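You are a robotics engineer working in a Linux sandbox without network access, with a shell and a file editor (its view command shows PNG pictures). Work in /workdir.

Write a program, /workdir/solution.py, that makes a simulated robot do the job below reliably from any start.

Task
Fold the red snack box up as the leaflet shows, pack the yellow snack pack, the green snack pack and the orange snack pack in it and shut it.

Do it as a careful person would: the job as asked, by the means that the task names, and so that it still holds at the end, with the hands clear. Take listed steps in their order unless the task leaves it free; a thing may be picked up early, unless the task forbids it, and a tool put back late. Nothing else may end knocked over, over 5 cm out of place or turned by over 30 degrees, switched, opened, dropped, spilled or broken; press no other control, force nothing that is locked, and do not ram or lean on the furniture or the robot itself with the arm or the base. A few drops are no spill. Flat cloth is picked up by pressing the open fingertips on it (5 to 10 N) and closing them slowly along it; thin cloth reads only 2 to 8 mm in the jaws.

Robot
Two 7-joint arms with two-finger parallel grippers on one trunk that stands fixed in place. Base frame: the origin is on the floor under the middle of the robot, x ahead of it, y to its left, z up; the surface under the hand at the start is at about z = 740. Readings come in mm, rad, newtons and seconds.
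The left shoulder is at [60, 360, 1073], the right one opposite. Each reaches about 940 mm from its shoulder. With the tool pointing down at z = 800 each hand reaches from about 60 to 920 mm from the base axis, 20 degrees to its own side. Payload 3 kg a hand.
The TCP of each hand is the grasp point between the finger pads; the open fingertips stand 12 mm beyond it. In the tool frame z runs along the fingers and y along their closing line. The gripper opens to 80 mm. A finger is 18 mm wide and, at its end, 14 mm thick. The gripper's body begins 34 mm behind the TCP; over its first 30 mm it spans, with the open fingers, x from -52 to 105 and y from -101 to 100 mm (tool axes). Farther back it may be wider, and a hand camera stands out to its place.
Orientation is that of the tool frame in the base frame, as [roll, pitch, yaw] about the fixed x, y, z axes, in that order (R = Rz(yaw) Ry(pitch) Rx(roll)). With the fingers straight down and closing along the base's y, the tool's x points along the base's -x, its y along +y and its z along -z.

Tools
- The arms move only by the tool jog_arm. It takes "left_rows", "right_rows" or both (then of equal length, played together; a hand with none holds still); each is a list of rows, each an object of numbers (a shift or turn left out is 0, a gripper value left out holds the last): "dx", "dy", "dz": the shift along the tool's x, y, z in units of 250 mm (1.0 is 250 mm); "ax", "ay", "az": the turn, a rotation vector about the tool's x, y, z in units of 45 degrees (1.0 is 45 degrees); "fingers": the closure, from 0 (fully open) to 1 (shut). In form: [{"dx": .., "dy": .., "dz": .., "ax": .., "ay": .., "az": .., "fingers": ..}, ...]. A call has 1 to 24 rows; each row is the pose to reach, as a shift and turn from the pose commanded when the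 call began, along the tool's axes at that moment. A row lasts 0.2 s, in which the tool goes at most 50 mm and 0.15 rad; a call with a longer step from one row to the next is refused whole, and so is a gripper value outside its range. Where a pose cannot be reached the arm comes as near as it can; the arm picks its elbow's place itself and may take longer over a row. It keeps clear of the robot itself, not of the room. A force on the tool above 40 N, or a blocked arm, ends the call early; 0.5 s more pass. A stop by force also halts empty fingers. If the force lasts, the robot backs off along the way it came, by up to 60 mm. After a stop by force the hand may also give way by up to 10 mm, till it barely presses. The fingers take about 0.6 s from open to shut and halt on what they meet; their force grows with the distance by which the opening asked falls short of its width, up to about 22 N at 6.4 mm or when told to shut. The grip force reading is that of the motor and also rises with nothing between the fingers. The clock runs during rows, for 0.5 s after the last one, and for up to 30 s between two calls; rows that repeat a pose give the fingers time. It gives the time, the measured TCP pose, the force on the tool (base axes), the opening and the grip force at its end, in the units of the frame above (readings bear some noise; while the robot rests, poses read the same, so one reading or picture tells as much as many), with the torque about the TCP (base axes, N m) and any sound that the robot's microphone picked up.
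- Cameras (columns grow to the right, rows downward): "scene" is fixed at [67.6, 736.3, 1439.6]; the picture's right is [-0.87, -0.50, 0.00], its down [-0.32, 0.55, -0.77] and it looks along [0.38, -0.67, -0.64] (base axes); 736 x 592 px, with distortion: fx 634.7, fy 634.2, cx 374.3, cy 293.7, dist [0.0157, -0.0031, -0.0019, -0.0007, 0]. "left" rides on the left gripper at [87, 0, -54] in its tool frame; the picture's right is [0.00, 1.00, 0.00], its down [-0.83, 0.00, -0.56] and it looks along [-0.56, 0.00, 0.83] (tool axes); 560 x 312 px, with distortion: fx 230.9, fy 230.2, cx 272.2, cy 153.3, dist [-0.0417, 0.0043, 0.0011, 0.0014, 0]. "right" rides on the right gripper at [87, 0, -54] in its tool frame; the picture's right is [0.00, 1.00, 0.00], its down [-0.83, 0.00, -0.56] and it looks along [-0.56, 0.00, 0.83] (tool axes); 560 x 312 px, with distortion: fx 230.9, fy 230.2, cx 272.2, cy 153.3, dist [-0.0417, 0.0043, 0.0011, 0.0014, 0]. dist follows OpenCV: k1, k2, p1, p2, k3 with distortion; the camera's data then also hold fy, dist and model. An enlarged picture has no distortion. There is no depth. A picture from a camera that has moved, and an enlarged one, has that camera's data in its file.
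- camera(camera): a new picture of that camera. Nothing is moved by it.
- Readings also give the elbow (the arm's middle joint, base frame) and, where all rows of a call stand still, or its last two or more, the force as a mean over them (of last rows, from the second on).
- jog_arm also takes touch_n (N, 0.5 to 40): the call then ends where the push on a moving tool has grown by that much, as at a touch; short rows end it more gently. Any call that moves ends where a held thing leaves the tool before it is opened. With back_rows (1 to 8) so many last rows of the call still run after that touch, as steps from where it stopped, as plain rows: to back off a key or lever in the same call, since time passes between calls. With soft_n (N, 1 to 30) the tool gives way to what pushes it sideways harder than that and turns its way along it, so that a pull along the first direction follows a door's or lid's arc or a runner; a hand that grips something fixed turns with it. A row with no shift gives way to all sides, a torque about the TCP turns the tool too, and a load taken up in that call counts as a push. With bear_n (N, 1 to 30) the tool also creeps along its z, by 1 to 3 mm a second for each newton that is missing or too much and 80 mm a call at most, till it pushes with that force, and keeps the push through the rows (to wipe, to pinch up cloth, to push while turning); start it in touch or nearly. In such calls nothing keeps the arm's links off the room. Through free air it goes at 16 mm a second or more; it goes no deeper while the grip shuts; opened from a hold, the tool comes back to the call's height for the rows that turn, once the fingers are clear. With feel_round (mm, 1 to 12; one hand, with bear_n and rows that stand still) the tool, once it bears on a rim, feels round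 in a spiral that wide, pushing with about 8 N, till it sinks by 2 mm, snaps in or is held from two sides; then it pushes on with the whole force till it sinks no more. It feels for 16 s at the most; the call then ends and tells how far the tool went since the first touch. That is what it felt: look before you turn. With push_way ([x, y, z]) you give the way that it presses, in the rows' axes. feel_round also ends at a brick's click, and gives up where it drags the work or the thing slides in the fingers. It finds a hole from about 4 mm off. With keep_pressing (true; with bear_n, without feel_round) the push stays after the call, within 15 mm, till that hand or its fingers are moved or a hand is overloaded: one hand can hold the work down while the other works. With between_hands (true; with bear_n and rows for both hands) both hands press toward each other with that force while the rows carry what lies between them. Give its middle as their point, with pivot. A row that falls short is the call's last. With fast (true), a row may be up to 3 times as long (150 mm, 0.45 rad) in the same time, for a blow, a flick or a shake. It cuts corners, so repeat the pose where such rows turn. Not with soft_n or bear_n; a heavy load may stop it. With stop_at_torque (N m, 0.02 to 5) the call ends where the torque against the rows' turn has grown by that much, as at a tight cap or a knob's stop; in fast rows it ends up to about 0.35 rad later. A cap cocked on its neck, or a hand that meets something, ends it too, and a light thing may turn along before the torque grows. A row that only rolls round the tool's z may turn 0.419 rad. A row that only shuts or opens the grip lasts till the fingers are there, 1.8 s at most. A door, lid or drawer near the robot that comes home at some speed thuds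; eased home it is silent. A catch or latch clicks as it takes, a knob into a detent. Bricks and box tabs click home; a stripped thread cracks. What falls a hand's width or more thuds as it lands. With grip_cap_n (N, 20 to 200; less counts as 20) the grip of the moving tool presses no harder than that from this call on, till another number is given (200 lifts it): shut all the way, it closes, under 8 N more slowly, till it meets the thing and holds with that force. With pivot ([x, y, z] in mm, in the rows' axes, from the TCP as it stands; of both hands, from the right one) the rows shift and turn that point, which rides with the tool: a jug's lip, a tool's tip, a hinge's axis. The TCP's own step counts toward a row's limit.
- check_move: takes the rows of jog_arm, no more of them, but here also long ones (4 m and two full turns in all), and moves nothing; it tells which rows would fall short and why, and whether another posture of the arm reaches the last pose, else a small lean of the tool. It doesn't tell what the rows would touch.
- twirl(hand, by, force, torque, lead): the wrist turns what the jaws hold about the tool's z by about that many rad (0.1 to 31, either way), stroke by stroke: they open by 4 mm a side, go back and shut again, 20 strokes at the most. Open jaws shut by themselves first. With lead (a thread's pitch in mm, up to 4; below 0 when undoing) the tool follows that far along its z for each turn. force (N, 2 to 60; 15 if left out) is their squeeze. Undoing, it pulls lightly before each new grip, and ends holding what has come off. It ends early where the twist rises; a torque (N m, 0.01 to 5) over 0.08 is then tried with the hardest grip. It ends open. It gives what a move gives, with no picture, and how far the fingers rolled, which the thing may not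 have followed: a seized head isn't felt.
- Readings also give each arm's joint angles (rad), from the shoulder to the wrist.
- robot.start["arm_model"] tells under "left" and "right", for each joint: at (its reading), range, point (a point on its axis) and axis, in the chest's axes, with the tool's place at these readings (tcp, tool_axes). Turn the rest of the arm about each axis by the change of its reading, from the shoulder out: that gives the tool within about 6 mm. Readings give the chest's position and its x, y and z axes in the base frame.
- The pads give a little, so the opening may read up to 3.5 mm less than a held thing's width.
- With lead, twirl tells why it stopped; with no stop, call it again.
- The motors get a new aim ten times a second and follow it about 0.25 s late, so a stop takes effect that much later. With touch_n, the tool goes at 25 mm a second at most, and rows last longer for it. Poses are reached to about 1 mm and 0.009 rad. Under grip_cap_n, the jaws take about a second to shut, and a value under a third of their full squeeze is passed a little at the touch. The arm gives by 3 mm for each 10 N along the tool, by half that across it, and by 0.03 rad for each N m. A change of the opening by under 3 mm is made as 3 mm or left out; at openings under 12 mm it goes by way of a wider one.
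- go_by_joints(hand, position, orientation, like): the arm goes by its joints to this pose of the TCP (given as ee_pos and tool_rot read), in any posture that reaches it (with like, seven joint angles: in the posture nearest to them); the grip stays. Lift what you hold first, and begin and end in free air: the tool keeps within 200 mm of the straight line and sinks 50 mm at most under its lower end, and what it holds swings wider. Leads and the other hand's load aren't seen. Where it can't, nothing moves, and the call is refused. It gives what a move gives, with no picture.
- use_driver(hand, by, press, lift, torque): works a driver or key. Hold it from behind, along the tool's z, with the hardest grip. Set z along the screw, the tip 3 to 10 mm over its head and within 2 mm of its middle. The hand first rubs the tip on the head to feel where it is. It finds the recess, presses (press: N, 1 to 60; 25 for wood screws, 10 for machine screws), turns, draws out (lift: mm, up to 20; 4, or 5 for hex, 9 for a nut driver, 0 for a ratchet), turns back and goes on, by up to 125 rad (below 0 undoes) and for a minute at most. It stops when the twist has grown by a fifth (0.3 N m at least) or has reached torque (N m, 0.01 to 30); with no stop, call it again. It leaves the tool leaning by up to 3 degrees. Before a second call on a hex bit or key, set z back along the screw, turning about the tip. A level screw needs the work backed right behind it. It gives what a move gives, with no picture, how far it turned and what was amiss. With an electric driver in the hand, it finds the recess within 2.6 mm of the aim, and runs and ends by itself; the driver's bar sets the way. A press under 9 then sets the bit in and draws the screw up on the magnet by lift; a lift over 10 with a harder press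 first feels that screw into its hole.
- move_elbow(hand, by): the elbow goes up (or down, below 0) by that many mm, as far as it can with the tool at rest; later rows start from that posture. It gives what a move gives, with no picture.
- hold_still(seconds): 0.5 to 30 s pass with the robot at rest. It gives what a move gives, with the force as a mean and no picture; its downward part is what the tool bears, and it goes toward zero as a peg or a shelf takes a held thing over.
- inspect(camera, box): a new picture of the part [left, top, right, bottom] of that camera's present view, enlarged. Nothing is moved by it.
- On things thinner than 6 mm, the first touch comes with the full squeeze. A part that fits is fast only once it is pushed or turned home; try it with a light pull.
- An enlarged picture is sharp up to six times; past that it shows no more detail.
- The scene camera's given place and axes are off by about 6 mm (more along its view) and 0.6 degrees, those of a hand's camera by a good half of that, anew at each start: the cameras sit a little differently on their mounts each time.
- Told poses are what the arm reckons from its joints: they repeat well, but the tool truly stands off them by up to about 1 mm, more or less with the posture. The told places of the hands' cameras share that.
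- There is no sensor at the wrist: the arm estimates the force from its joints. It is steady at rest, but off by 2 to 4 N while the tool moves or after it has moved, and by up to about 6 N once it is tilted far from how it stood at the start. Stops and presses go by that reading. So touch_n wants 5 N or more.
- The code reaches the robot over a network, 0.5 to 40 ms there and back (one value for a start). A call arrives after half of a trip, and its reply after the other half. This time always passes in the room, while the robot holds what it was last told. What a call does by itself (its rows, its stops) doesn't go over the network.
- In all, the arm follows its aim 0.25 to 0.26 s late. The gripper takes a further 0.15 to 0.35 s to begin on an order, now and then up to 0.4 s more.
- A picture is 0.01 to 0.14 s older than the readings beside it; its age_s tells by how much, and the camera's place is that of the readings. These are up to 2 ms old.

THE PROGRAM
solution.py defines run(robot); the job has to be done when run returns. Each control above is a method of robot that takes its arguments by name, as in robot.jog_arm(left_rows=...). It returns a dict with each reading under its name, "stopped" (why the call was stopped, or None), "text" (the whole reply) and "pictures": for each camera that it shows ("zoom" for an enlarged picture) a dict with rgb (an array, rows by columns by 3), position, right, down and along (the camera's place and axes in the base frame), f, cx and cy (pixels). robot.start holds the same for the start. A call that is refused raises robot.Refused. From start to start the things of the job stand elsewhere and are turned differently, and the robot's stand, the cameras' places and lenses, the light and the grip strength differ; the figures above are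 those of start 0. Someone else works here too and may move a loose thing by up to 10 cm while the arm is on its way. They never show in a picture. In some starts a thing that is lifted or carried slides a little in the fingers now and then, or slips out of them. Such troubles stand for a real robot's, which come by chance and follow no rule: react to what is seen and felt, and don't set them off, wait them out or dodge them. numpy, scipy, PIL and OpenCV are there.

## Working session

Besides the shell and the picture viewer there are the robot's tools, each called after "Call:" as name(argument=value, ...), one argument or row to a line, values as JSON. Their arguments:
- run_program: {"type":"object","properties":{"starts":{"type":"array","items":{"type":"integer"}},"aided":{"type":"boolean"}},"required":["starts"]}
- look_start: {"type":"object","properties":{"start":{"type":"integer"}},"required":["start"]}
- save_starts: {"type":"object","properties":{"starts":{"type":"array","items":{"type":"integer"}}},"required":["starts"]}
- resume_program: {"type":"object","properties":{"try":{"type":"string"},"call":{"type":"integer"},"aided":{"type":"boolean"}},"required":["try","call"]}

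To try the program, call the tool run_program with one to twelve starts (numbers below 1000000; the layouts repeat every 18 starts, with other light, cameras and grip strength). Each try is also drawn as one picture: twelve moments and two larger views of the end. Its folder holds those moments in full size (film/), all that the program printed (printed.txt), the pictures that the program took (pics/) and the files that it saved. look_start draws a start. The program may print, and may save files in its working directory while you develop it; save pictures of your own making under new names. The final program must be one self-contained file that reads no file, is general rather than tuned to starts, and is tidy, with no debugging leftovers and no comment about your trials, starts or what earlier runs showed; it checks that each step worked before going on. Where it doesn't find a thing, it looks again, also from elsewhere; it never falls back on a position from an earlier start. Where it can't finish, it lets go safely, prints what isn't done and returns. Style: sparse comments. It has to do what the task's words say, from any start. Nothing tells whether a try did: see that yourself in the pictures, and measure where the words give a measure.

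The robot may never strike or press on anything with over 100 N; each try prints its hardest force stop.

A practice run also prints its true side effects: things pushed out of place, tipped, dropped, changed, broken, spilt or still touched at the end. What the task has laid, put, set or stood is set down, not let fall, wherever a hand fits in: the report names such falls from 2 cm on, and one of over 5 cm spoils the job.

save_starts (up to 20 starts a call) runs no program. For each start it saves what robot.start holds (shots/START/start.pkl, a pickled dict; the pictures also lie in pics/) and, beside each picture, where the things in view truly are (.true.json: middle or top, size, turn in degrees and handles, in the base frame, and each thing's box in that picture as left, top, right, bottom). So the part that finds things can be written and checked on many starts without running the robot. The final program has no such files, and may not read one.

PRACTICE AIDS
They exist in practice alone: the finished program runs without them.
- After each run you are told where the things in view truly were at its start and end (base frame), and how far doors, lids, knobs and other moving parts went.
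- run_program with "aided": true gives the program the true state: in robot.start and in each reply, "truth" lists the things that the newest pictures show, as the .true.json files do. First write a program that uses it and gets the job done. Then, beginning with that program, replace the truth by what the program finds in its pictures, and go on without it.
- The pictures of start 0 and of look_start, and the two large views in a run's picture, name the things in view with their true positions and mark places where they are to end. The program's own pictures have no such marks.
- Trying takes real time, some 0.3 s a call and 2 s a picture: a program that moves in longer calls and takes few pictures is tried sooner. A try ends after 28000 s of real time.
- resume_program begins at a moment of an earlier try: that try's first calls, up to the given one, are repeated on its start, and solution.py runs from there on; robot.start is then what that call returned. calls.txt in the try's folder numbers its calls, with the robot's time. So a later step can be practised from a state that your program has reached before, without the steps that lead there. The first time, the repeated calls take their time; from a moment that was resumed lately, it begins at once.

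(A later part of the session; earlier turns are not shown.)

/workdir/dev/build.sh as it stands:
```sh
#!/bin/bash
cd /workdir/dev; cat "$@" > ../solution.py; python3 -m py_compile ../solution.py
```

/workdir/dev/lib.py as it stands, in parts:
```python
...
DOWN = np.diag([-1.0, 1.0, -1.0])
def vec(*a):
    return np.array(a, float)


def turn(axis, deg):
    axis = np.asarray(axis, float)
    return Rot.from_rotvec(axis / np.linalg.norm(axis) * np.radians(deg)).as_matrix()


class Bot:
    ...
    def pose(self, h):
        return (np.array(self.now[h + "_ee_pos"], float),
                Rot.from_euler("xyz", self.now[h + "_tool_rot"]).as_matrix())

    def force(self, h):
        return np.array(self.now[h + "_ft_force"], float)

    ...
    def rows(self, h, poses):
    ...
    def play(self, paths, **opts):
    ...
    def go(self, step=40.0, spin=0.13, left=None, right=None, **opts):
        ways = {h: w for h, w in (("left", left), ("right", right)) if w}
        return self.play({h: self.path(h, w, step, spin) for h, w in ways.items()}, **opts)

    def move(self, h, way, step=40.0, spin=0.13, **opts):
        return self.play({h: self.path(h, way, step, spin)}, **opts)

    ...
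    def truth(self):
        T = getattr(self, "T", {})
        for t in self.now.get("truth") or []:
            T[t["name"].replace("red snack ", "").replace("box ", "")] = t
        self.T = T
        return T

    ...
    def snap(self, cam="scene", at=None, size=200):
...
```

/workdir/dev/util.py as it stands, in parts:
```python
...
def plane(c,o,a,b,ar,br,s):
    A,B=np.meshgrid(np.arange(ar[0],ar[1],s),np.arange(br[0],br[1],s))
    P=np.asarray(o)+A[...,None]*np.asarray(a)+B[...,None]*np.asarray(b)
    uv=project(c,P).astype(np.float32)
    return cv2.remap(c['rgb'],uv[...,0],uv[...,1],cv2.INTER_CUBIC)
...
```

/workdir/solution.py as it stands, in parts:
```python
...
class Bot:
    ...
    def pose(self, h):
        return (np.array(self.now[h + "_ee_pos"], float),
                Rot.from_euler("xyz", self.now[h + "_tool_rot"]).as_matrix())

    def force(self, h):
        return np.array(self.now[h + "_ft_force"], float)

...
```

Call:
run_program(
  starts=[4],
  aided=true,
)

```text
start 4: the program ran to its end; ended at 31 s after 21 calls; force stops 0; side effects: order is still touched; picture: runs/009_start4/film.png
truly, at the start (base frame, mm): red snack box middle [495.0, 63.0, 753.0], turned 0.0 degrees; yellow snack pack middle [547.0, -252.0, 762.0], turned 86.0 degrees; red snack box inside top [495.0, 65.0, 755.0], turned 0.0 degrees; green snack pack middle [651.0, -264.0, 762.0], turned 78.0 degrees; orange snack pack middle [365.0, -304.0, 762.0], turned 155.0 degrees; red snack box left side middle [384.0, 63.0, 753.0], turned to 0.0 degrees (shut 90.0, open 0.0); order box board middle [495.0, 70.0, 746.0], turned -90.0 degrees; red snack box left back ear middle [384.0, 179.0, 753.0], turned to 0.0 degrees (shut 90.0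, open 0.0); red snack box left front ear middle [384.0, -54.0, 753.0], turned to -0.0 degrees (shut 90.0, open 0.0); red snack box inner wall middle [495.0, -108.0, 753.0], turned to 0.0 degrees (shut 90.0, open 0.0); red snack box back wall middle [495.0, 180.0, 753.0], turned to -0.0 degrees (shut 90.0, open 0.0); red snack box front wall middle [495.0, -53.0, 753.0], turned to -0.0 degrees (shut 90.0, open 0.0); red snack box wall top middle [495.0, -81.0, 753.0], turned to -0.0 degrees (shut 90.0, open 0.0); red snack box right side middle [606.0, 64.0, 753.0], turned to 0.0 degrees (shut 90.0, open 0.0); red snack box left lid wing middle [394.0, 294.0, 753.0], turned to 0.0 degrees (shut 90.0, open 0.0); red snack box right back ear middle [606.0, 179.0, 753.0], turned to 0.0 degrees (shut 90.0, open 0.0)
truly, at the end (base frame, mm): red snack box middle [497.0, 63.0, 753.0], turned 0.0 degrees; yellow snack pack middle [547.0, -252.0, 762.0], turned 86.0 degrees; red snack box inside top [497.0, 65.0, 755.0], turned 0.0 degrees; green snack pack middle [651.0, -264.0, 762.0], turned 78.0 degrees; orange snack pack middle [365.0, -304.0, 762.0], turned 155.0 degrees; red snack box back wall middle [497.0, 180.0, 753.0], turned to 0.0 degrees (shut 90.0, open 0.0); order box board middle [495.0, 70.0, 746.0], turned -90.0 degrees; red snack box left side middle [386.0, 63.0, 754.0], turned to 0.7 degrees (shut 90.0, open 0.0); red snack box right back ear middle [608.0, 179.0, 754.0], turned to 0.0 degrees (shut 90.0, open 0.0); red snack box left front ear middle [386.0, -54.0, 754.0], turned to 0.0 degrees (shut 90.0, open 0.0); red snack box right side middle [608.0, 63.0, 753.0], turned to 0.0 degrees (shut 90.0, open 0.0); red snack box left back ear middle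 [386.0, 179.0, 754.0], turned to 0.0 degrees (shut 90.0, open 0.0); red snack box lid middle [498.0, 291.0, 753.0], turned to -0.0 degrees (shut 90.0, open 0.0); red snack box front wall middle [497.0, -53.0, 753.0], turned to -0.0 degrees (shut 90.0, open 0.0); red snack box right lid wing middle [599.0, 294.0, 753.0], turned to 0.0 degrees (shut 90.0, open 0.0); red snack box wall top middle [497.0, -81.0, 753.0], turned to -0.0 degrees (shut 90.0, open 0.0)
truly, parts that move: red snack box left side turns from 90 (shut) to 0 (open) degrees: 0 at the start, 0 to 5 on the way, 0.7 at the end; red snack box left back ear turns from 90 (shut) to 0 (open) degrees: 0 at the start, 0 to 0 on the way, 0 at the end; red snack box left front ear turns from 90 (shut) to 0 (open) degrees: -0 at the start, -0 to -0 on the way, 0 at the end; red snack box inner wall turns from 90 (shut) to 0 (open) degrees: 0 at the start, 0 to 0 on the way, -0 at the end; red snack box back wall turns from 90 (shut) to 0 (open) degrees: -0 at the start, -0 to -0 on the way, 0 at the end; red snack box front wall turns from 90 (shut) to 0 (open) degrees: -0 at the start, -0 to -0 on the way, -0 at the end; red snack box wall top turns from 90 (shut) to 0 (open) degrees: -0 at the start, -0 to -0 on the way, -0 at the end; red snack box right side turns from 90 (shut) to 0 (open) degrees: 0 at the start, 0 to 0 on the way, 0 at the end
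in -139 [-139.8  -45.1    1.6] e [-0.8 -0.1  0.5] F [-1.   0.2  0. ] 0.0 495.0 0
in -136 [-136.7  -44.8    1. ] e [-0.7  0.2 -0.1] F [-0.1  0.  -0.9] 0.0 495.0 0
in -135 [-136.   -45.8    0.8] e [-1.  -0.8 -0.3] F [-2.  -0.4 -0.6] 0.0 495.0 0
in -134 [-135.3  -45.2    1.1] e [-1.3 -0.2  0. ] F [-0.5  0.1 -0.8] 0.0 496.0 0
in -133 [-134.   -45.8    0.9] e [-1.  -0.8 -0.1] F [-1.3 -0.4 -1. ] 0.0 496.0 0
in -132 [-133.7  -45.8    0.9] e [-1.7 -0.8 -0.1] F [-4.3 -2.1 -0.7] 0.0 496.0 0
up 2 [-133.5  -45.7    1.7] e [-1.5 -0.7 -0.8] F [-2.7 -0.9 -1.7] 1.2 496.0 0
up 5 [-133.2  -45.9    3.7] e [-1.4 -0.9 -0.9] F [-4.  -2.2 -1.6] 3.9 496.0 0
up 10 [-133.1  -45.8    7.1] e [-1.8 -0.8 -1.1] F [-3.8 -0.3 -2.2] 5.0 496.0 0
up 15 [-131.   -45.8   12. ] e [-0.6 -0.8  0.1] F [-1.9  0.5 -0.8] 0.7 496.0 0
up 20 [-130.7  -45.5   15.5] e [-1.4 -0.5  0.2] F [-0.8 -0.1 -1.5] 0.7 496.0 0
up 30 [-126.7  -45.5   21.6] e [-0.8 -0.5 -0.2] F [-1.1  0.  -0.5] 0.7 497.0 0
up 45 [-119.3  -45.7   30. ] e [-0.6 -0.7 -0.3] F [-0.6  0.6 -1.4] 0.7 497.0 0
up 60 [-109.8  -45.3   36.6] e [-0.6 -0.3  0.1] F [-1.1 -0.2 -1.1] 0.7 497.0 0
up 75 [-99.1 -45.   39.7] e [-0.8 -0.  -0.3] F [ 0.  -0.3  0.3] 0.7 497.0 0
off [-150.8  -45.6   44.7] e [-0.8 -0.6 -0.4] F [-0.5 -0.5 -0.8] 0.7 497.0 0
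later [-150.7  -45.6   44.7] e [-0.7 -0.6 -0.4] F [-0.5 -0.3 -0.8] 0.7 497.0 0
```

```bash
cd /workdir/dev; cat > e2.py <<'EOF'

def run(robot):
    b = Bot(robot); b.scene = robot.start["pictures"]["scene"]
    c = np.array(b.truth()["box"]["centre"]); c[2] = 752
    RL = turn(X, -20) @ turn(Z, -90) @ DOWN
    RR = turn(Z, 90) @ DOWN
    def rp(u, z, R): return c + vec(u, -35, z) - R @ tip
    def st(tag):
        p, R = b.pose("right"); T = b.truth()
        print(tag, p + R @ tip - c, "e", p - b.cmd["right"][0], "F", b.force("right"), T["left side"]["now"], T["box"]["centre"][0], T["box"]["tilt"])
    tip = vec(0, -14, 12); R = RR
    b.go(left=[(c + vec(25, 65, 120), RL), (c + vec(25, 65, 22), RL)], right=[(rp(-141, 150, RR), RR, 0), (rp(-141, 8, RR), RR)])
    b.move("left", [(c + vec(25, 65, 5),)], step=3, touch_n=8)
    b.play({"left": [(*b.cmd["left"], None)] * 5}, bear_n=30, keep_pressing=True, push_way=list(RL.T @ -Z))
    b.move("right", [(rp(-139, 0.3, R),), (rp(-130, 0.3, R),)], step=2); st("in")
    def arc(a, r):
        t = np.radians(a); return (rp(-86.5 - r * np.cos(t), 0.3 + r * np.sin(t) - a / 15, R), R, None)
    b.play({"right": [arc(a, 43) for a in (3, 6, 10, 15, 20, 25, 30)]}); st("30")
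    b.play({"right": [arc(a, 43) for a in (35, 40, 50, 60, 70)]}); st("70")
    b.snap("scene", c + vec(-100,0,20), 120)
    b.move("right", [(rp(-150, 45, R),)], step=5); st("off")
    b.now = robot.hold_still(seconds=5); st("later")
EOF
./build.sh lib.py e2.py
```

```text
(no output)
```

Call:
run_program(
  starts=[4],
  aided=true,
)

```text
start 4: the program ran to its end; ended at 21 s after 9 calls; force stops 0; side effects: order is still touched; picture: runs/010_start4/film.png
truly, at the start (base frame, mm): red snack box middle [495.0, 63.0, 753.0], turned 0.0 degrees; yellow snack pack middle [547.0, -252.0, 762.0], turned 86.0 degrees; red snack box inside top [495.0, 65.0, 755.0], turned 0.0 degrees; green snack pack middle [651.0, -264.0, 762.0], turned 78.0 degrees; orange snack pack middle [365.0, -304.0, 762.0], turned 155.0 degrees; red snack box left side middle [384.0, 63.0, 753.0], turned to 0.0 degrees (shut 90.0, open 0.0); order box board middle [495.0, 70.0, 746.0], turned -90.0 degrees; red snack box left back ear middle [384.0, 179.0, 753.0], turned to 0.0 degrees (shut 90.0, open 0.0); red snack box left front ear middle [384.0, -54.0, 753.0], turned to -0.0 degrees (shut 90.0, open 0.0); red snack box inner wall middle [495.0, -108.0, 753.0], turned to 0.0 degrees (shut 90.0, open 0.0); red snack box back wall middle [495.0, 180.0, 753.0], turned to -0.0 degrees (shut 90.0, open 0.0); red snack box front wall middle [495.0, -53.0, 753.0], turned to -0.0 degrees (shut 90.0, open 0.0); red snack box wall top middle [495.0, -81.0, 753.0], turned to -0.0 degrees (shut 90.0, open 0.0); red snack box right side middle [606.0, 64.0, 753.0], turned to 0.0 degrees (shut 90.0, open 0.0); red snack box left lid wing middle [394.0, 294.0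, 753.0], turned to 0.0 degrees (shut 90.0, open 0.0); red snack box right back ear middle [606.0, 179.0, 753.0], turned to 0.0 degrees (shut 90.0, open 0.0)
truly, at the end (base frame, mm): red snack box middle [499.0, 63.0, 753.0], turned 1.0 degrees; yellow snack pack middle [547.0, -252.0, 762.0], turned 86.0 degrees; red snack box inside top [499.0, 65.0, 755.0], turned 1.0 degrees; green snack pack middle [651.0, -264.0, 762.0], turned 78.0 degrees; orange snack pack middle [365.0, -304.0, 762.0], turned 155.0 degrees; red snack box back wall middle [498.0, 180.0, 753.0], turned to 0.1 degrees (shut 90.0, open 0.0); order box board middle [495.0, 70.0, 746.0], turned -90.0 degrees; red snack box left side middle [390.0, 62.0, 762.0], turned to 20.2 degrees (shut 90.0, open 0.0); red snack box right back ear middle [609.0, 180.0, 754.0], turned to 0.3 degrees (shut 90.0, open 0.0); red snack box right side middle [611.0, 65.0, 753.0], turned to 0.1 degrees (shut 90.0, open 0.0); red snack box left front ear middle [391.0, -55.0, 762.0], turned to -0.0 degrees (shut 90.0, open 0.0); red snack box left back ear middle [389.0, 178.0, 762.0], turned to 0.0 degrees (shut 90.0, open 0.0); red snack box lid middle [497.0, 291.0, 754.0], turned to -0.1 degrees (shut 90.0, open 0.0); red snack box front wall middle [501.0, -53.0, 754.0], turned to 0.0 degrees (shut 90.0, open 0.0); red snack box right lid wing middle [598.0, 295.0, 754.0], turned to 0.0 degrees (shut 90.0, open 0.0); red snack box right front ear middle [612.0, -53.0, 754.0], turned to 0.0 degrees (shut 90.0, open 0.0)
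truly, parts that move: red snack box left side turns from 90 (shut) to 0 (open) degrees: 0 at the start, 0 to 20.2 on the way, 20.2 at the end; red snack box left back ear turns from 90 (shut) to 0 (open) degrees: 0 at the start, 0 to 0 on the way, 0 at the end; red snack box left front ear turns from 90 (shut) to 0 (open) degrees: -0 at the start, -0 to -0 on the way, -0 at the end; red snack box inner wall turns from 90 (shut) to 0 (open) degrees: 0 at the start, 0 to 0 on the way, 0 at the end; red snack box back wall turns from 90 (shut) to 0 (open) degrees: -0 at the start, -0 to 0.1 on the way, 0.1 at the end; red snack box front wall turns from 90 (shut) to 0 (open) degrees: -0 at the start, -0 to -0 on the way, 0 at the end; red snack box wall top turns from 90 (shut) to 0 (open) degrees: -0 at the start, -0 to -0 on the way, -0 at the end; red snack box right side turns from 90 (shut) to 0 (open) degrees: 0 at the start, 0 to 0.1 on the way, 0.1 at the end
in [-133.5  -36.2    0.7] e [-3.5 -1.2  0.4] F [-7.1 -0.4  0. ] 0.0 496.0 0
30 [-128.3  -36.7   17.9] e [-4.5 -1.7 -1.8] F [-6.6 -2.  -4.7] 19.7 498.0 0
70 [-101.9  -35.8   35.2] e [-0.7 -0.8 -0.8] F [-0.2  0.7 -1.7] 20.2 500.0 0
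off [-150.6  -35.6   45.6] e [-0.6 -0.6  0.5] F [-0.1  0.4 -0.4] 20.2 500.0 0
later [-151.   -35.7   45.2] e [-1.  -0.7  0.1] F [-0.4  0.1  0. ] 20.2 499.0 0
```

```bash
cd /workdir/dev; cat ../runs/010_start4/calls.txt; cat > e2.py <<'EOF'

def run(robot):
    b = Bot(robot); b.scene = b.snap("scene")
    c = np.array(b.truth()["box"]["centre"]); c[2] = 752
    R = turn(Z, 90) @ DOWN
    def rp(u, z, R=R): return c + vec(u, -35, z) - R @ tip
    def st(tag):
        p, R = b.pose("right"); T = b.truth()
        return "%s %s F%s a=%.1f x%d" % (tag, p + R @ tip - c, b.force("right"), T["left side"]["now"], T["box"]["centre"][0])
    tip = vec(0, -14, 12)
    def arc(a, r=40):
        t = np.radians(a); return rp(-86.5 - r * np.cos(t) - 1.5 * np.sin(t), 1.5 + r * np.sin(t) - 1.5 * np.cos(t))
    b.move("right", [(rp(-145, 4),), (rp(-133, 4),)], step=10); print(st("in"))
    for u, z in ((-130, 9), (-126, 14), (-120, 20), (-112, 26), (-100, 33), (-88, 38), (-78, 38), (-68, 35), (-58, 28)):
        b.move("right", [(rp(u, z),)], step=3); s = st("load")
        b.move("right", [(rp(u - 22, z),)], step=8); print(s, st("| free"))
        b.move("right", [(rp(u - 3, z),)], step=8)
    b.snap("scene", c + vec(-100,0,20), 120)
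    b.move("right", [(rp(-120, 28),)], step=8)
    b.now = robot.hold_still(seconds=20); print(st("later"))
EOF
./build.sh lib.py e2.py
```

```text
1 4.0 s jog_arm
2 5.3 s jog_arm
3 6.9 s jog_arm
4 9.2 s jog_arm
5 11.1 s jog_arm
6 12.6 s jog_arm
7 12.7 s inspect
8 15.2 s jog_arm
9 20.7 s hold_still
```

Call:
resume_program(
  try="010_start4",
  call=9,
  aided=true,
)

```text
start 4: the program ran to its end; ended at 78 s after 32 calls; force stops 0; side effects: order is still touched; picture: runs/011_start4/film.png
truly, at the start (base frame, mm): red snack box middle [495.0, 63.0, 753.0], turned 0.0 degrees; yellow snack pack middle [547.0, -252.0, 762.0], turned 86.0 degrees; red snack box inside top [495.0, 65.0, 755.0], turned 0.0 degrees; green snack pack middle [651.0, -264.0, 762.0], turned 78.0 degrees; orange snack pack middle [365.0, -304.0, 762.0], turned 155.0 degrees; red snack box left side middle [384.0, 63.0, 753.0], turned to 0.0 degrees (shut 90.0, open 0.0); order box board middle [495.0, 70.0, 746.0], turned -90.0 degrees; red snack box left back ear middle [384.0, 179.0, 753.0], turned to 0.0 degrees (shut 90.0, open 0.0); red snack box left front ear middle [384.0, -54.0, 753.0], turned to -0.0 degrees (shut 90.0, open 0.0); red snack box inner wall middle [495.0, -108.0, 753.0], turned to 0.0 degrees (shut 90.0, open 0.0); red snack box back wall middle [495.0, 180.0, 753.0], turned to -0.0 degrees (shut 90.0, open 0.0); red snack box front wall middle [495.0, -53.0, 753.0], turned to -0.0 degrees (shut 90.0, open 0.0); red snack box wall top middle [495.0, -81.0, 753.0], turned to -0.0 degrees (shut 90.0, open 0.0); red snack box right side middle [606.0, 64.0, 753.0], turned to 0.0 degrees (shut 90.0, open 0.0); red snack box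 left lid wing middle [394.0, 294.0, 753.0], turned to 0.0 degrees (shut 90.0, open 0.0); red snack box right back ear middle [606.0, 179.0, 753.0], turned to 0.0 degrees (shut 90.0, open 0.0)
truly, at the end (base frame, mm): red snack box middle [499.0, 63.0, 753.0], turned 1.0 degrees; yellow snack pack middle [547.0, -252.0, 762.0], turned 86.0 degrees; red snack box inside top [499.0, 65.0, 755.0], turned 1.0 degrees; green snack pack middle [651.0, -264.0, 762.0], turned 78.0 degrees; orange snack pack middle [365.0, -304.0, 762.0], turned 155.0 degrees; red snack box back wall middle [498.0, 180.0, 754.0], turned to 0.2 degrees (shut 90.0, open 0.0); red snack box left side middle [389.0, 62.0, 761.0], turned to 18.6 degrees (shut 90.0, open 0.0); order box board middle [495.0, 70.0, 746.0], turned -90.0 degrees; red snack box right back ear middle [609.0, 180.0, 754.0], turned to 0.3 degrees (shut 90.0, open 0.0); red snack box left front ear middle [390.0, -55.0, 761.0], turned to -0.0 degrees (shut 90.0, open 0.0); red snack box right side middle [610.0, 64.0, 754.0], turned to 0.1 degrees (shut 90.0, open 0.0); red snack box left back ear middle [388.0, 178.0, 761.0], turned to 0.0 degrees (shut 90.0, open 0.0); red snack box lid middle [497.0, 291.0, 754.0], turned to -0.2 degrees (shut 90.0, open 0.0); red snack box front wall middle [500.0, -53.0, 754.0], turned to 0.0 degrees (shut 90.0, open 0.0); red snack box right lid wing middle [598.0, 295.0, 754.0], turned to 0.0 degrees (shut 90.0, open 0.0); red snack box wall top middle [500.0, -81.0, 754.0], turned to -0.0 degrees (shut 90.0, open 0.0)
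truly, parts that move: red snack box left side turns from 90 (shut) to 0 (open) degrees: 0 at the start, 0 to 29.5 on the way, 18.6 at the end; red snack box left back ear turns from 90 (shut) to 0 (open) degrees: 0 at the start, 0 to 0 on the way, 0 at the end; red snack box left front ear turns from 90 (shut) to 0 (open) degrees: -0 at the start, -0 to -0 on the way, -0 at the end; red snack box inner wall turns from 90 (shut) to 0 (open) degrees: 0 at the start, 0 to 0 on the way, -0 at the end; red snack box back wall turns from 90 (shut) to 0 (open) degrees: -0 at the start, -0 to 0.2 on the way, 0.2 at the end; red snack box front wall turns from 90 (shut) to 0 (open) degrees: -0 at the start, -0 to -0 on the way, 0 at the end; red snack box wall top turns from 90 (shut) to 0 (open) degrees: -0 at the start, -0 to -0 on the way, -0 at the end; red snack box right side turns from 90 (shut) to 0 (open) degrees: 0 at the start, 0 to 0.1 on the way, 0.1 at the end
in [-133.2  -34.6    3.9] F[-0.6 -0.5 -0.5] a=20.2 x499
load [-130.2  -34.6    9.4] F[-2.1  0.5 -1. ] a=23.0 x499 | free [-151.9  -34.4    9. ] F[-0.3 -1.1  0.2] a=21.4 x499
load [-128.2  -35.    14.5] F[-5.8  0.3 -0.7] a=26.6 x499 | free [-147.7  -35.    14. ] F[ 0.2  0.1 -1.1] a=21.2 x499
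load [-125.   -34.5   21. ] F[-15.3  -3.6   4.6] a=29.5 x500 | free [-142.   -34.5   20.2] F[-0.3  0.4  0.2] a=21.2 x500
load [-111.9  -34.6   26.2] F[-0.1 -0.9 -0.5] a=18.6 x500 | free [-134.   -34.6   26.4] F[ 0.3 -0.7  0.4] a=18.6 x500
load [-99.6 -34.6  33.5] F[-2.  -1.1 -0.6] a=18.6 x500 | free [-121.8  -34.7   33.4] F[-0.1  0.9 -0.5] a=18.6 x500
load [-88.3 -34.9  38.9] F[-0.5  0.1 -1.2] a=18.6 x499 | free [-110.7  -34.3   38.1] F[ 0.4 -0.2 -1.1] a=18.6 x499
load [-77.9 -34.8  38.5] F[ 0.  -0.5 -0.9] a=18.6 x499 | free [-99.9 -34.4  38.8] F[ 0.1  0.  -0.4] a=18.6 x499
load [-76.2 -34.3  37.4] F[-1.1 -0.1 -0.9] a=18.6 x499 | free [-97.7 -34.9  37.3] F[ 0.2 -0.1 -1.1] a=18.6 x499
load [-76.5 -34.7  36. ] F[-1.3 -0.8  0.4] a=18.6 x499 | free [-97.9 -35.1  36.1] F[ 0.1  0.7 -0.4] a=18.6 x499
later [-138.4  -34.7   35.5] F[ 1.1  0.3 -0.2] a=18.6 x499
```

```bash
cd /workdir/dev; cat > e2.py <<'EOF'

def run(robot):
    b = Bot(robot); b.scene = b.snap("scene")
    c = np.array(b.truth()["box"]["centre"]); c[2] = 752
    R = turn(X, 12) @ turn(Z, 90) @ DOWN
    def rp(u, z, R=R): return c + vec(u, -60, z) - R @ tip
    def st(tag):
        p, R = b.pose("right"); T = b.truth()
        return "%s %s F%s a=%.1f x%d" % (tag, p + R @ tip - c, b.force("right"), T["left side"]["now"], T["box"]["centre"][0])
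    tip = vec(0, -14, 12)
    def arc(a, r=49):
        t = np.radians(a); return rp(-86.5 - r * np.cos(t) - 1.5 * np.sin(t), 1.5 + r * np.sin(t) - 1.5 * np.cos(t) - 12)
    b.move("right", [(rp(-145, 6), R), (arc(20),)], step=10); print(st("in"))
    a0 = 20
    for a in (40, 60, 80, 95, 110, 125, 140):
        b.play({"right": [(arc(x), R, None) for x in np.arange(a0, a + 1, 5)]}); s = st("load")
        if "short" in b.now["text"]: print(b.now["text"][:400])
        b.play({"right": [(arc(x), R, None) for x in np.arange(a, a - 36, -7) if x >= 18]}); print(s, st("| free"))
        a0 = max(20, a - 35)
    b.snap("scene", c + vec(-100,0,20), 120)
    b.move("right", [(rp(-130, 28),)], step=8)
    b.now = robot.hold_still(seconds=20); print(st("later"))
    print(robot.check_move(right_rows=b.rows("right", [(rp(-130, 70), R, None), (rp(-40, 70), R, None), (rp(-40, 70) + vec(0,50,0), R, None)]))["text"][:700])
EOF
./build.sh lib.py e2.py
```

```text
(no output)
```

Call:
resume_program(
  try="010_start4",
  call=9,
  aided=true,
)

```text
start 4: the program ran to its end; ended at 75 s after 20 calls; force stops 0; side effects: order is still touched; order left side is still touched; picture: runs/012_start4/film.png
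truly, at the start (base frame, mm): red snack box middle [495.0, 63.0, 753.0], turned 0.0 degrees; yellow snack pack middle [547.0, -252.0, 762.0], turned 86.0 degrees; red snack box inside top [495.0, 65.0, 755.0], turned 0.0 degrees; green snack pack middle [651.0, -264.0, 762.0], turned 78.0 degrees; orange snack pack middle [365.0, -304.0, 762.0], turned 155.0 degrees; red snack box left side middle [384.0, 63.0, 753.0], turned to 0.0 degrees (shut 90.0, open 0.0); order box board middle [495.0, 70.0, 746.0], turned -90.0 degrees; red snack box left back ear middle [384.0, 179.0, 753.0], turned to 0.0 degrees (shut 90.0, open 0.0); red snack box left front ear middle [384.0, -54.0, 753.0], turned to -0.0 degrees (shut 90.0, open 0.0); red snack box inner wall middle [495.0, -108.0, 753.0], turned to 0.0 degrees (shut 90.0, open 0.0); red snack box back wall middle [495.0, 180.0, 753.0], turned to -0.0 degrees (shut 90.0, open 0.0); red snack box front wall middle [495.0, -53.0, 753.0], turned to -0.0 degrees (shut 90.0, open 0.0); red snack box wall top middle [495.0, -81.0, 753.0], turned to -0.0 degrees (shut 90.0, open 0.0); red snack box right side middle [606.0, 64.0, 753.0], turned to 0.0 degrees (shut 90.0, open 0.0); red snack box left lid wing middle [394.0, 294.0, 753.0], turned to 0.0 degrees (shut 90.0, open 0.0); red snack box right back ear middle [606.0, 179.0, 753.0], turned to 0.0 degrees (shut 90.0, open 0.0)
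truly, at the end (base frame, mm): red snack box middle [500.0, 63.0, 753.0], turned 1.0 degrees; yellow snack pack middle [547.0, -252.0, 762.0], turned 86.0 degrees; red snack box inside top [500.0, 65.0, 755.0], turned 1.0 degrees; green snack pack middle [651.0, -264.0, 762.0], turned 78.0 degrees; orange snack pack middle [365.0, -304.0, 762.0], turned 155.0 degrees; red snack box back wall middle [498.0, 180.0, 754.0], turned to 0.4 degrees (shut 90.0, open 0.0); order box board middle [495.0, 70.0, 746.0], turned -90.0 degrees; red snack box left front ear middle [426.0, -55.0, 776.0], turned to -2.1 degrees (shut 90.0, open 0.0); red snack box left side middle [425.0, 62.0, 775.0], turned to 117.8 degrees (shut 90.0, open 0.0); red snack box right back ear middle [609.0, 181.0, 754.0], turned to 0.3 degrees (shut 90.0, open 0.0); red snack box right side middle [611.0, 65.0, 754.0], turned to 0.1 degrees (shut 90.0, open 0.0); red snack box left back ear middle [422.0, 178.0, 776.0], turned to -2.1 degrees (shut 90.0, open 0.0); red snack box front wall middle [502.0, -53.0, 754.0], turned to 0.0 degrees (shut 90.0, open 0.0); red snack box lid middle [497.0, 291.0, 754.0], turned to -0.5 degrees (shut 90.0, open 0.0); red snack box wall top middle [502.0, -81.0, 754.0], turned to -0.0 degrees (shut 90.0, open 0.0); red snack box right lid wing middle [598.0, 295.0, 754.0], turned to 0.0 degrees (shut 90.0, open 0.0)
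truly, parts that move: red snack box left side turns from 90 (shut) to 0 (open) degrees: 0 at the start, 0 to 140.8 on the way, 117.8 at the end; red snack box left back ear turns from 90 (shut) to 0 (open) degrees: 0 at the start, -11.1 to 0 on the way, -2.1 at the end; red snack box left front ear turns from 90 (shut) to 0 (open) degrees: -0 at the start, -11.1 to -0 on the way, -2.1 at the end; red snack box inner wall turns from 90 (shut) to 0 (open) degrees: 0 at the start, 0 to 0 on the way, -0 at the end; red snack box back wall turns from 90 (shut) to 0 (open) degrees: -0 at the start, -0 to 0.4 on the way, 0.4 at the end; red snack box front wall turns from 90 (shut) to 0 (open) degrees: -0 at the start, -0 to -0 on the way, 0 at the end; red snack box wall top turns from 90 (shut) to 0 (open) degrees: -0 at the start, -0 to -0 on the way, -0 at the end; red snack box right side turns from 90 (shut) to 0 (open) degrees: 0 at the start, 0 to 0.1 on the way, 0.1 at the end
in [-132.7  -59.     4.8] F[-1.6  0.2 -0.1] a=20.2 x499
load [-126.2  -59.6   20. ] F[-2.7 -0.2 -1. ] a=31.9 x499 | free [-132.5  -59.7    4.4] F[-1.5  0.1 -0.2] a=16.6 x499
load [-115.9  -59.4   32. ] F[-8.8  1.2  1.5] a=49.1 x500 | free [-131.3  -60.2    9.1] F[-0.6  0.1  0.7] a=17.6 x500
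load [-98.1 -59.1  40.3] F[-6.8 -0.2  3.5] a=73.9 x500 | free [-122.4  -59.3   23.4] F[-0.9  0.9  1. ] a=40.1 x500
load [-84.9 -59.   40.2] F[-6.4  0.5  4.2] a=91.0 x500 | free [-112.   -59.5   31.3] F[-2.2 -2.3  0.3] a=57.0 x500
load [-72.7 -59.   37.7] F[-6.9 -0.1  4.6] a=109.2 x500 | free [-100.5  -60.1   37. ] F[-0.5 -0.2 -0.9] a=72.1 x500
load [-60.6 -59.2  31.7] F[-3.5 -0.4  2.5] a=129.5 x501 | free [-87.6 -59.8  38.7] F[ 0.5 -0.8  0.2] a=118.0 x501
load [-54.7 -59.3  24.5] F[-14.8  -3.    6.7] a=140.8 x501 | free [-74.4 -59.1  37.7] F[-0.5  0.7  0.3] a=118.0 x501
later [-129.5  -59.6   28.7] F[-0.2  0.6  0. ] a=117.8 x500
right hand would fall short: row 3 (row 3: the arm would meet the other arm; short by 25.0 mm and 0.0 rad; no clear posture reaches the last pose from here; it does with the tool turned by [0.262, 0.0, 0.0] rad about the base axes)
```

```bash
cd /workdir/dev; cat > e2.py <<'EOF'

def run(robot):
    b = Bot(robot); b.scene = b.snap("scene")
    c = np.array(b.truth()["box"]["centre"]); c[2] = 752
    RL = turn(X, -20) @ turn(Z, -90) @ DOWN
    b.move("left", [(c + vec(25, 75, 50), RL), (c + vec(58, 65, 50), RL, 30), (c + vec(58, 65, 22), RL)])
    b.move("left", [(c + vec(58, 65, 5),)], step=3, touch_n=8)
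    b.play({"left": [(*b.cmd["left"], None)] * 5}, bear_n=30, keep_pressing=True, push_way=list(RL.T @ -Z))
    R = turn(X, 12) @ turn(Z, 90) @ DOWN
    def rp(u, z, R=R): return c + vec(u, -45, z) - R @ tip
    def st(tag):
        p, R = b.pose("right"); T = b.truth()
        return "%s %s F%s a=%.1f x%d y%.0f" % (tag, p + R @ tip - c, b.force("right"), T["left side"]["now"], T["box"]["centre"][0], T["box"]["yaw"])
    tip = vec(0, -14, 12)
    def arc(a, r=49):
        t = np.radians(a); return rp(-86.5 - r * np.cos(t) - 1.5 * np.sin(t), 1.5 + r * np.sin(t) - 1.5 * np.cos(t) - 12)
    a0 = 20
    for a in (50, 75, 95, 115, 135, 150, 150):
        b.move("right", [(rp(-145, 0) * [1, 1, 0] + arc(a0) * [0, 0, 1], R), (arc(a0),)], step=10)
        b.play({"right": [(arc(x), R, None) for x in np.arange(a0, a + 1, 5)]}); s = st("load")
        b.now = robot.hold_still(seconds=1 if a0 < 90 else 20); s += st(" hold")[-35:]
        b.move("right", [(arc(min(a, 70)),), (rp(-145, 0) * [1, 1, 0] + arc(min(a, 70)) * [0, 0, 1], R)], step=6); s += " | free %.1f" % b.truth()["left side"]["now"]
        b.now = robot.hold_still(seconds=8); print(s, "later %.1f" % b.truth()["left side"]["now"])
        a0 = 5 * int(b.T["left side"]["now"] / 5)
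EOF
./build.sh lib.py e2.py
```

```text
(no output)
```

Call:
resume_program(
  try="010_start4",
  call=9,
  aided=true,
)

```text
start 4: the program ran to its end; ended at 151 s after 39 calls; force stops 1, the hardest at 76 N; side effects: order is still touched; order right side is still touched; picture: runs/013_start4/film.png
truly, at the start (base frame, mm): red snack box middle [495.0, 63.0, 753.0], turned 0.0 degrees; yellow snack pack middle [547.0, -252.0, 762.0], turned 86.0 degrees; red snack box inside top [495.0, 65.0, 755.0], turned 0.0 degrees; green snack pack middle [651.0, -264.0, 762.0], turned 78.0 degrees; orange snack pack middle [365.0, -304.0, 762.0], turned 155.0 degrees; red snack box left side middle [384.0, 63.0, 753.0], turned to 0.0 degrees (shut 90.0, open 0.0); order box board middle [495.0, 70.0, 746.0], turned -90.0 degrees; red snack box left back ear middle [384.0, 179.0, 753.0], turned to 0.0 degrees (shut 90.0, open 0.0); red snack box left front ear middle [384.0, -54.0, 753.0], turned to -0.0 degrees (shut 90.0, open 0.0); red snack box inner wall middle [495.0, -108.0, 753.0], turned to 0.0 degrees (shut 90.0, open 0.0); red snack box back wall middle [495.0, 180.0, 753.0], turned to -0.0 degrees (shut 90.0, open 0.0); red snack box front wall middle [495.0, -53.0, 753.0], turned to -0.0 degrees (shut 90.0, open 0.0); red snack box wall top middle [495.0, -81.0, 753.0], turned to -0.0 degrees (shut 90.0, open 0.0); red snack box right side middle [606.0, 64.0, 753.0], turned to 0.0 degrees (shut 90.0, open 0.0); red snack box left lid wing middle [394.0, 294.0, 753.0], turned to 0.0 degrees (shut 90.0, open 0.0); red snack box right back ear middle [606.0, 179.0, 753.0], turned to 0.0 degrees (shut 90.0, open 0.0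)
truly, at the end (base frame, mm): red snack box middle [503.0, 64.0, 753.0], turned 1.0 degrees; yellow snack pack middle [547.0, -252.0, 762.0], turned 86.0 degrees; red snack box inside top [503.0, 66.0, 755.0], turned 1.0 degrees; green snack pack middle [651.0, -264.0, 762.0], turned 78.0 degrees; orange snack pack middle [365.0, -304.0, 762.0], turned 155.0 degrees; red snack box right back ear middle [612.0, 182.0, 754.0], turned to 0.8 degrees (shut 90.0, open 0.0); red snack box back wall middle [501.0, 180.0, 754.0], turned to 0.1 degrees (shut 90.0, open 0.0); red snack box right side middle [614.0, 66.0, 753.0], turned to -0.0 degrees (shut 90.0, open 0.0); order box board middle [495.0, 70.0, 746.0], turned -90.0 degrees; red snack box left side middle [416.0, 63.0, 778.0], turned to 88.6 degrees (shut 90.0, open 0.0); red snack box left front ear middle [404.0, -51.0, 778.0], turned to -28.5 degrees (shut 90.0, open 0.0); red snack box left back ear middle [401.0, 175.0, 778.0], turned to -28.5 degrees (shut 90.0, open 0.0); red snack box right lid wing middle [601.0, 296.0, 754.0], turned to -0.0 degrees (shut 90.0, open 0.0); red snack box lid middle [500.0, 291.0, 754.0], turned to -0.2 degrees (shut 90.0, open 0.0); red snack box front wall middle [505.0, -52.0, 754.0], turned to 0.0 degrees (shut 90.0, open 0.0); red snack box right front ear middle [616.0, -51.0, 754.0], turned to 0.0 degrees (shut 90.0, open 0.0)
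truly, parts that move: red snack box left side turns from 90 (shut) to 0 (open) degrees: 0 at the start, 0 to 156.2 on the way, 88.6 at the end; red snack box left back ear turns from 90 (shut) to 0 (open) degrees: 0 at the start, -62.6 to 0 on the way, -28.5 at the end; red snack box left front ear turns from 90 (shut) to 0 (open) degrees: -0 at the start, -62.6 to -0 on the way, -28.5 at the end; red snack box inner wall turns from 90 (shut) to 0 (open) degrees: 0 at the start, 0 to 0 on the way, -0 at the end; red snack box back wall turns from 90 (shut) to 0 (open) degrees: -0 at the start, -0 to 0.2 on the way, 0.1 at the end; red snack box front wall turns from 90 (shut) to 0 (open) degrees: -0 at the start, -0 to -0 on the way, 0 at the end; red snack box wall top turns from 90 (shut) to 0 (open) degrees: -0 at the start, -0 to -0 on the way, -0 at the end; red snack box right side turns from 90 (shut) to 0 (open) degrees: 0 at the start, 0 to 0.1 on the way, -0 at the end
load [-121.5  -45.    25.3] F[-5.7 -1.6 -1.6] a=40.9 x500 y14] F[-5.  -1.9 -1.5] a=41.0 x500 y1 | free 21.1 later 21.1
load [-103.2  -43.7   38.1] F[-8.8 -3.5  6.6] a=66.2 x501 y1 ] F[-8.6 -3.5  6.6] a=66.0 x501 y1 | free 33.3 later 33.3
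load [-84.9 -43.9  39.6] F[-6.2  0.4  3.7] a=88.9 x501 y16] F[-6.   0.4  3.5] a=89.0 x501 y1 | free 46.1 later 46.1
load [-68.1 -43.5  36.5] F[-5.5  1.1  1.7] a=114.9 x501 y1] F[-4.9  0.8  2.5] a=115.4 x501 y1 | free 61.1 later 61.1
load [-55.9 -44.3  26.8] F[-10.1  -0.4   5.4] a=137.8 x502 y1] F[-8.2 -0.3  4.7] a=138.9 x502 y1 | free 74.7 later 74.7
load [-50.5 -44.1  20.1] F[-17.1  -4.8  15.9] a=146.0 x503 y1[-12.2  -3.1  10.8] a=152.3 x503 y1 | free 84.2 later 84.2
load [-49.7 -44.   18.7] F[-14.5  -3.6  11.4] a=150.7 x503 y1[-10.4  -0.9   7.1] a=156.2 x503 y1 | free 88.6 later 88.6
```

```bash
cd /workdir/dev
cat > lib.py <<'EOF'
import numpy as np
import cv2
from scipy.spatial.transform import Rotation as Rot

np.set_printoptions(precision=1, suppress=True, linewidth=200)
X, Y, Z = np.eye(3)
DOWN = np.diag([-1.0, 1.0, -1.0])
HANDS = ("left", "right")
MID_YAW = {"left": -80.0, "right": 80.0}
TIP = np.array([0.0, 0.0, 12.0])


def vec(*a):
    return np.array(a, float)


def turn(axis, deg):
    axis = np.asarray(axis, float)
    return Rot.from_rotvec(axis / np.linalg.norm(axis) * np.radians(deg)).as_matrix()


def cs(deg):
    return np.cos(np.radians(deg)), np.sin(np.radians(deg))


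def wrap(deg, mid=0.0, period=360.0):
    return (deg - mid + period / 2) % period - period / 2 + mid


def attitude(yaw, lean=(0, 0)):
    """Fingers down, turned by yaw, the wrist leaning by `lean` degrees towards x and y."""
    return Rot.from_rotvec(np.radians([-lean[1], lean[0], 0])).as_matrix() @ turn(Z, yaw) @ DOWN


def yaw_lean(R, hand):
    up = -R[:, 2]
    s = np.hypot(up[0], up[1])
    lean = up[:2] / max(s, 1e-9) * np.degrees(np.arctan2(s, up[2]))
    M = Rot.from_rotvec(np.radians([lean[1], -lean[0], 0])).as_matrix() @ R @ DOWN
    return vec(wrap(np.degrees(np.arctan2(M[1, 0], M[0, 0])), MID_YAW[hand]), *lean)


class Frame:
    """A level frame in the room."""

    def __init__(self, origin, yaw):
        self.o, self.yaw, self.R = np.array(origin, float), float(yaw), turn(Z, yaw)

    def world(self, p):
        return self.o + np.asarray(p, float) @ self.R.T

    def local(self, p):
        return (np.asarray(p, float) - self.o) @ self.R

    def sub(self, origin, yaw):
        return Frame(self.world(origin), self.yaw + yaw)

    def pose(self, p, yaw=0, lean=(0, 0), gap=None, tip=TIP):
        """The tool pose that puts the tool's point `tip` at p."""
        R = self.R @ attitude(yaw, lean)
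        return self.world(p) - R @ np.asarray(tip, float), R, gap


ROOM = Frame((0, 0, 0), 0)


class Bot:
    def __init__(self, robot):
        self.robot = robot
        self.now = dict(robot.start)
        self.cmd = {h: self.pose(h) for h in HANDS}

    def pose(self, h):
        return (np.array(self.now[h + "_ee_pos"], float),
                Rot.from_euler("xyz", self.now[h + "_tool_rot"]).as_matrix())

    def point(self, h, tip=TIP):
        p, R = self.pose(h)
        return p + R @ np.asarray(tip, float)

    def force(self, h):
        return np.array(self.now[h + "_ft_force"], float)

    def sync(self, h):
        self.cmd[h] = self.pose(h)

    def rows(self, h, poses):
        p0, R0 = self.cmd[h]
        out = []
        for p, R, gap in poses:
            shift = R0.T @ (p - p0) / 250
            spin = Rot.from_matrix(R0.T @ R).as_rotvec() / (np.pi / 4)
            row = dict(zip(("dx", "dy", "dz", "ax", "ay", "az"), map(float, (*shift, *spin))))
            if gap is not None:
                row["fingers"] = float(np.clip(1 - gap / 80, 0, 1))
            out.append(row)
        return out

    def path(self, h, way, step):
        p0, R0 = self.cmd[h]
        a0 = yaw_lean(R0, h)
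        out = []
        for p, R, gap in way:
            a = yaw_lean(R, h)
            n = int(max(1, np.ceil(np.linalg.norm(p - p0) / step), np.ceil(np.linalg.norm(a - a0) / 7.5)))
            for k in np.arange(1, n + 1) / n:
                ak = a0 + (a - a0) * k
                out.append((p0 + (p - p0) * k, attitude(ak[0], ak[1:]), gap))
            p0, a0 = p, a
        return out

    def go(self, ways, step=40.0, **opts):
        paths = {h: self.path(h, w, step) for h, w in ways.items()}
        n = max(len(v) for v in paths.values())
        paths = {h: v + [v[-1]] * (n - len(v)) for h, v in paths.items()}
        for i in range(0, n, 24):
            part = {h: v[i:i + 24] for h, v in paths.items()}
            self.now.update(self.robot.jog_arm(**{h + "_rows": self.rows(h, v) for h, v in part.items()}, **opts))
            self.trace(part, opts)
            for h, v in part.items():
                self.cmd[h] = v[-1][:2]
            if self.now["stopped"]:
                for h in paths:
                    self.sync(h)
                return self.now["stopped"]
        return None

    def move(self, h, way, step=40.0, **opts):
        return self.go({h: way}, step, **opts)

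    def shifted(self, h, by, gap=None):
        return self.cmd[h][0] + np.asarray(by, float), self.cmd[h][1], gap

    def shift(self, h, by, step=40.0, gap=None, **opts):
        return self.move(h, [self.shifted(h, by, gap)], step, **opts)

    def touch(self, h, by, force=6, step=2.0):
        return self.shift(h, by, step, touch_n=force)

    def trace(self, part, opts):
        pass
EOF
cat > dbg.py <<'EOF'

SHORT = {"left side": "nS", "right side": "fS", "left front ear": "nFE", "right front ear": "fFE", "left back ear": "nBE", "right back ear": "fBE",
         "front wall": "FW", "wall top": "WT", "inner wall": "IW", "back wall": "BW", "lid": "LID", "left lid wing": "nW", "right lid wing": "fW", "lid flap": "FL"}


def _trace(self, part, opts):
    self.ncall = getattr(self, "ncall", 0) + 1
    t = self.now["text"]
    head = t[:t.find("t: ")].strip() if not t.startswith("t: ") else ""
    tail = [l for l in t.split("\n") if not l.startswith(("t:", "left_", "right_", "chest", "left joints", "right joints"))]
    msg = " ".join(tail)
    if msg and not ("touch_n" in opts and "as much as was asked" in msg and len(msg) < 175):
        print("   ! t=%.1f" % self.now["t"], msg[:260])
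    for h, v in part.items():
        e = self.pose(h)[0] - v[-1][0]
        if not self.now["stopped"] and np.linalg.norm(e) > 11:
            print("   ! t=%.1f" % self.now["t"], h, "off by", e, "F", self.force(h))
Bot.trace = _trace


def truth(b):
    T = b.__dict__.setdefault("T", {})
    b.fresh = set()
    for t in b.now.get("truth") or []:
        n = t["name"].replace("red snack box ", "").replace("order box ", "").replace("red snack ", "").replace(" snack pack", "")
        T[n] = t; b.fresh.add(n)
    return T


def true_frame(b):
    t = truth(b)["box"]
    return Frame((t["centre"][0], t["centre"][1], 752), t["yaw"])


def st(b, tag, h=None, F=None, tip=TIP):
    T = truth(b)
    s = "%s t=%.0f" % (tag, b.now["t"])
    if h:
        s += " %s F%s" % ((F or ROOM).local(b.point(h, tip)), b.force(h))
    if "box" in T:
        s += " box %d,%d,%d y%d t%d" % (*T["box"]["centre"], T["box"]["yaw"], T["box"]["tilt"])
    s += " " + " ".join("%s=%.0f" % (SHORT[n], T[n]["now"]) for n in SHORT if n in b.fresh and abs(T[n]["now"]) > 1.5)
    print(s)


def snap(b, at=None, size=200, cam="scene"):
    if at is None:
        b.now.update(b.robot.camera(camera=cam))
        return b.now["pictures"][cam]
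    if not hasattr(b, "scene"):
        b.scene = b.robot.start.get("pictures", {}).get("scene") or snap(b)
    c = b.scene
    d = np.asarray(at, float) - c["position"]
    z = d @ c["along"]
    u, v = c["cx"] + c["f"] * (d @ c["right"]) / z, c["cy"] + c["f"] * (d @ c["down"]) / z
    r = c["f"] * size / z
    box = [max(0, u - r), max(0, v - 0.8 * r), min(736, u + r), min(592, v + 0.8 * r)]
    b.now.update(b.robot.inspect(camera="scene", box=[int(x) for x in box]))
    return b.now["pictures"]["zoom"]
EOF
cat > e3.py <<'EOF'

def press(b, h, pose, force=28):
    p, R, gap = pose
    b.move(h, [(p + 60 * Z, R, gap), (p + 7 * Z, R, gap)])
    b.touch(h, -14 * Z, 7, 3)
    b.shift(h, -0.3 * force * Z, 3)


def lift_edge(b, h, H, width, yaw, tip, lean=(0, 0), gap=0, preload=5.0):
    """H: origin on the hinge, x towards the fixed panel."""
    at = lambda x, z: H.pose((x, 0, z), yaw, lean, gap, tip)
    b.move(h, [at(-width - 8, 70), at(-width - 8, 6)])
    b.touch(h, -12 * Z)
    z0 = H.local(b.point(h, tip))[2]
    r = width - preload
    b.move(h, [at(-width - 6, z0 + 0.3), at(-r, z0 + 0.1)], 2.5); st(b, "in z0=%.1f" % z0, h, H, tip)
    b.move(h, [at(-(r - a / 15) * cs(a)[0], z0 + (r - a / 15) * cs(a)[1]) for a in (3, 6, 10, 15, 20, 25, 30, 36, 42)]); st(b, "up", h, H, tip)
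    b.shift(h, H.R @ vec(-25, 0, -6), 10); st(b, "free")


def overfold(b, h, H, width, yaw, side, top, lean=(-20, 0), gap=40):
    def at(a):
        c, s = cs(a)
        r = width - np.interp(a, (10, 70, 110), (0, 2, 9))
        drop = np.interp(a, (10, 25, 70, 110), (6, 10, 8, 0))
        return H.pose((-r * c - 1.5 * s, 0, max(2.5, 1.5 + r * s - 1.5 * c - drop)), yaw, lean, gap, (9 * side, 0, 10))
    p, R, _ = at(15)
    b.move(h, [(p + H.R @ vec(-12, 0, 45), R, gap), (p + H.R @ vec(-12, 0, 3), R, gap)])
    b.move(h, [at(a) for a in np.arange(15, 91, 7.5)], 7); st(b, "90", h, H)
    b.move(h, [at(a) for a in np.linspace(97, top, 8)], 7); st(b, "top", h, H)
    b.move(h, [at(a) for a in np.linspace(top, 60, 6)], 12)
    b.shift(h, H.R @ vec(-10, 0, 50)); st(b, "rest")


def run(robot):
    b = Bot(robot)
    F = true_frame(b); board = truth(b).get("board", {"centre": F.o})["centre"]
    b.go({"right": [F.pose((-150, -200, 150), 90)], "left": [F.pose((0, 0, 150), -90, gap=80)]})
    b.move("left", [F.pose((45, 0, 100), -180, (20, 0), 80)])
    press(b, "left", F.pose((45, 0, 5), -180, (20, 0), 80)); st(b, "hold", "left", F)
    F = true_frame(b); H = F.sub((-86.5, -20, 0), 0)
    lift_edge(b, "right", H, 48.5, 90, (0, -14, 12))
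    F = true_frame(b); H = F.sub((-86.5, -20, 0), 0)
    b.shift("right", 40 * Z)
    overfold(b, "right", H, 48.5, 0, -1, 142)
    b.shift("left", 60 * Z)
EOF
./build.sh lib.py dbg.py e3.py
```

```text
(no output)
```

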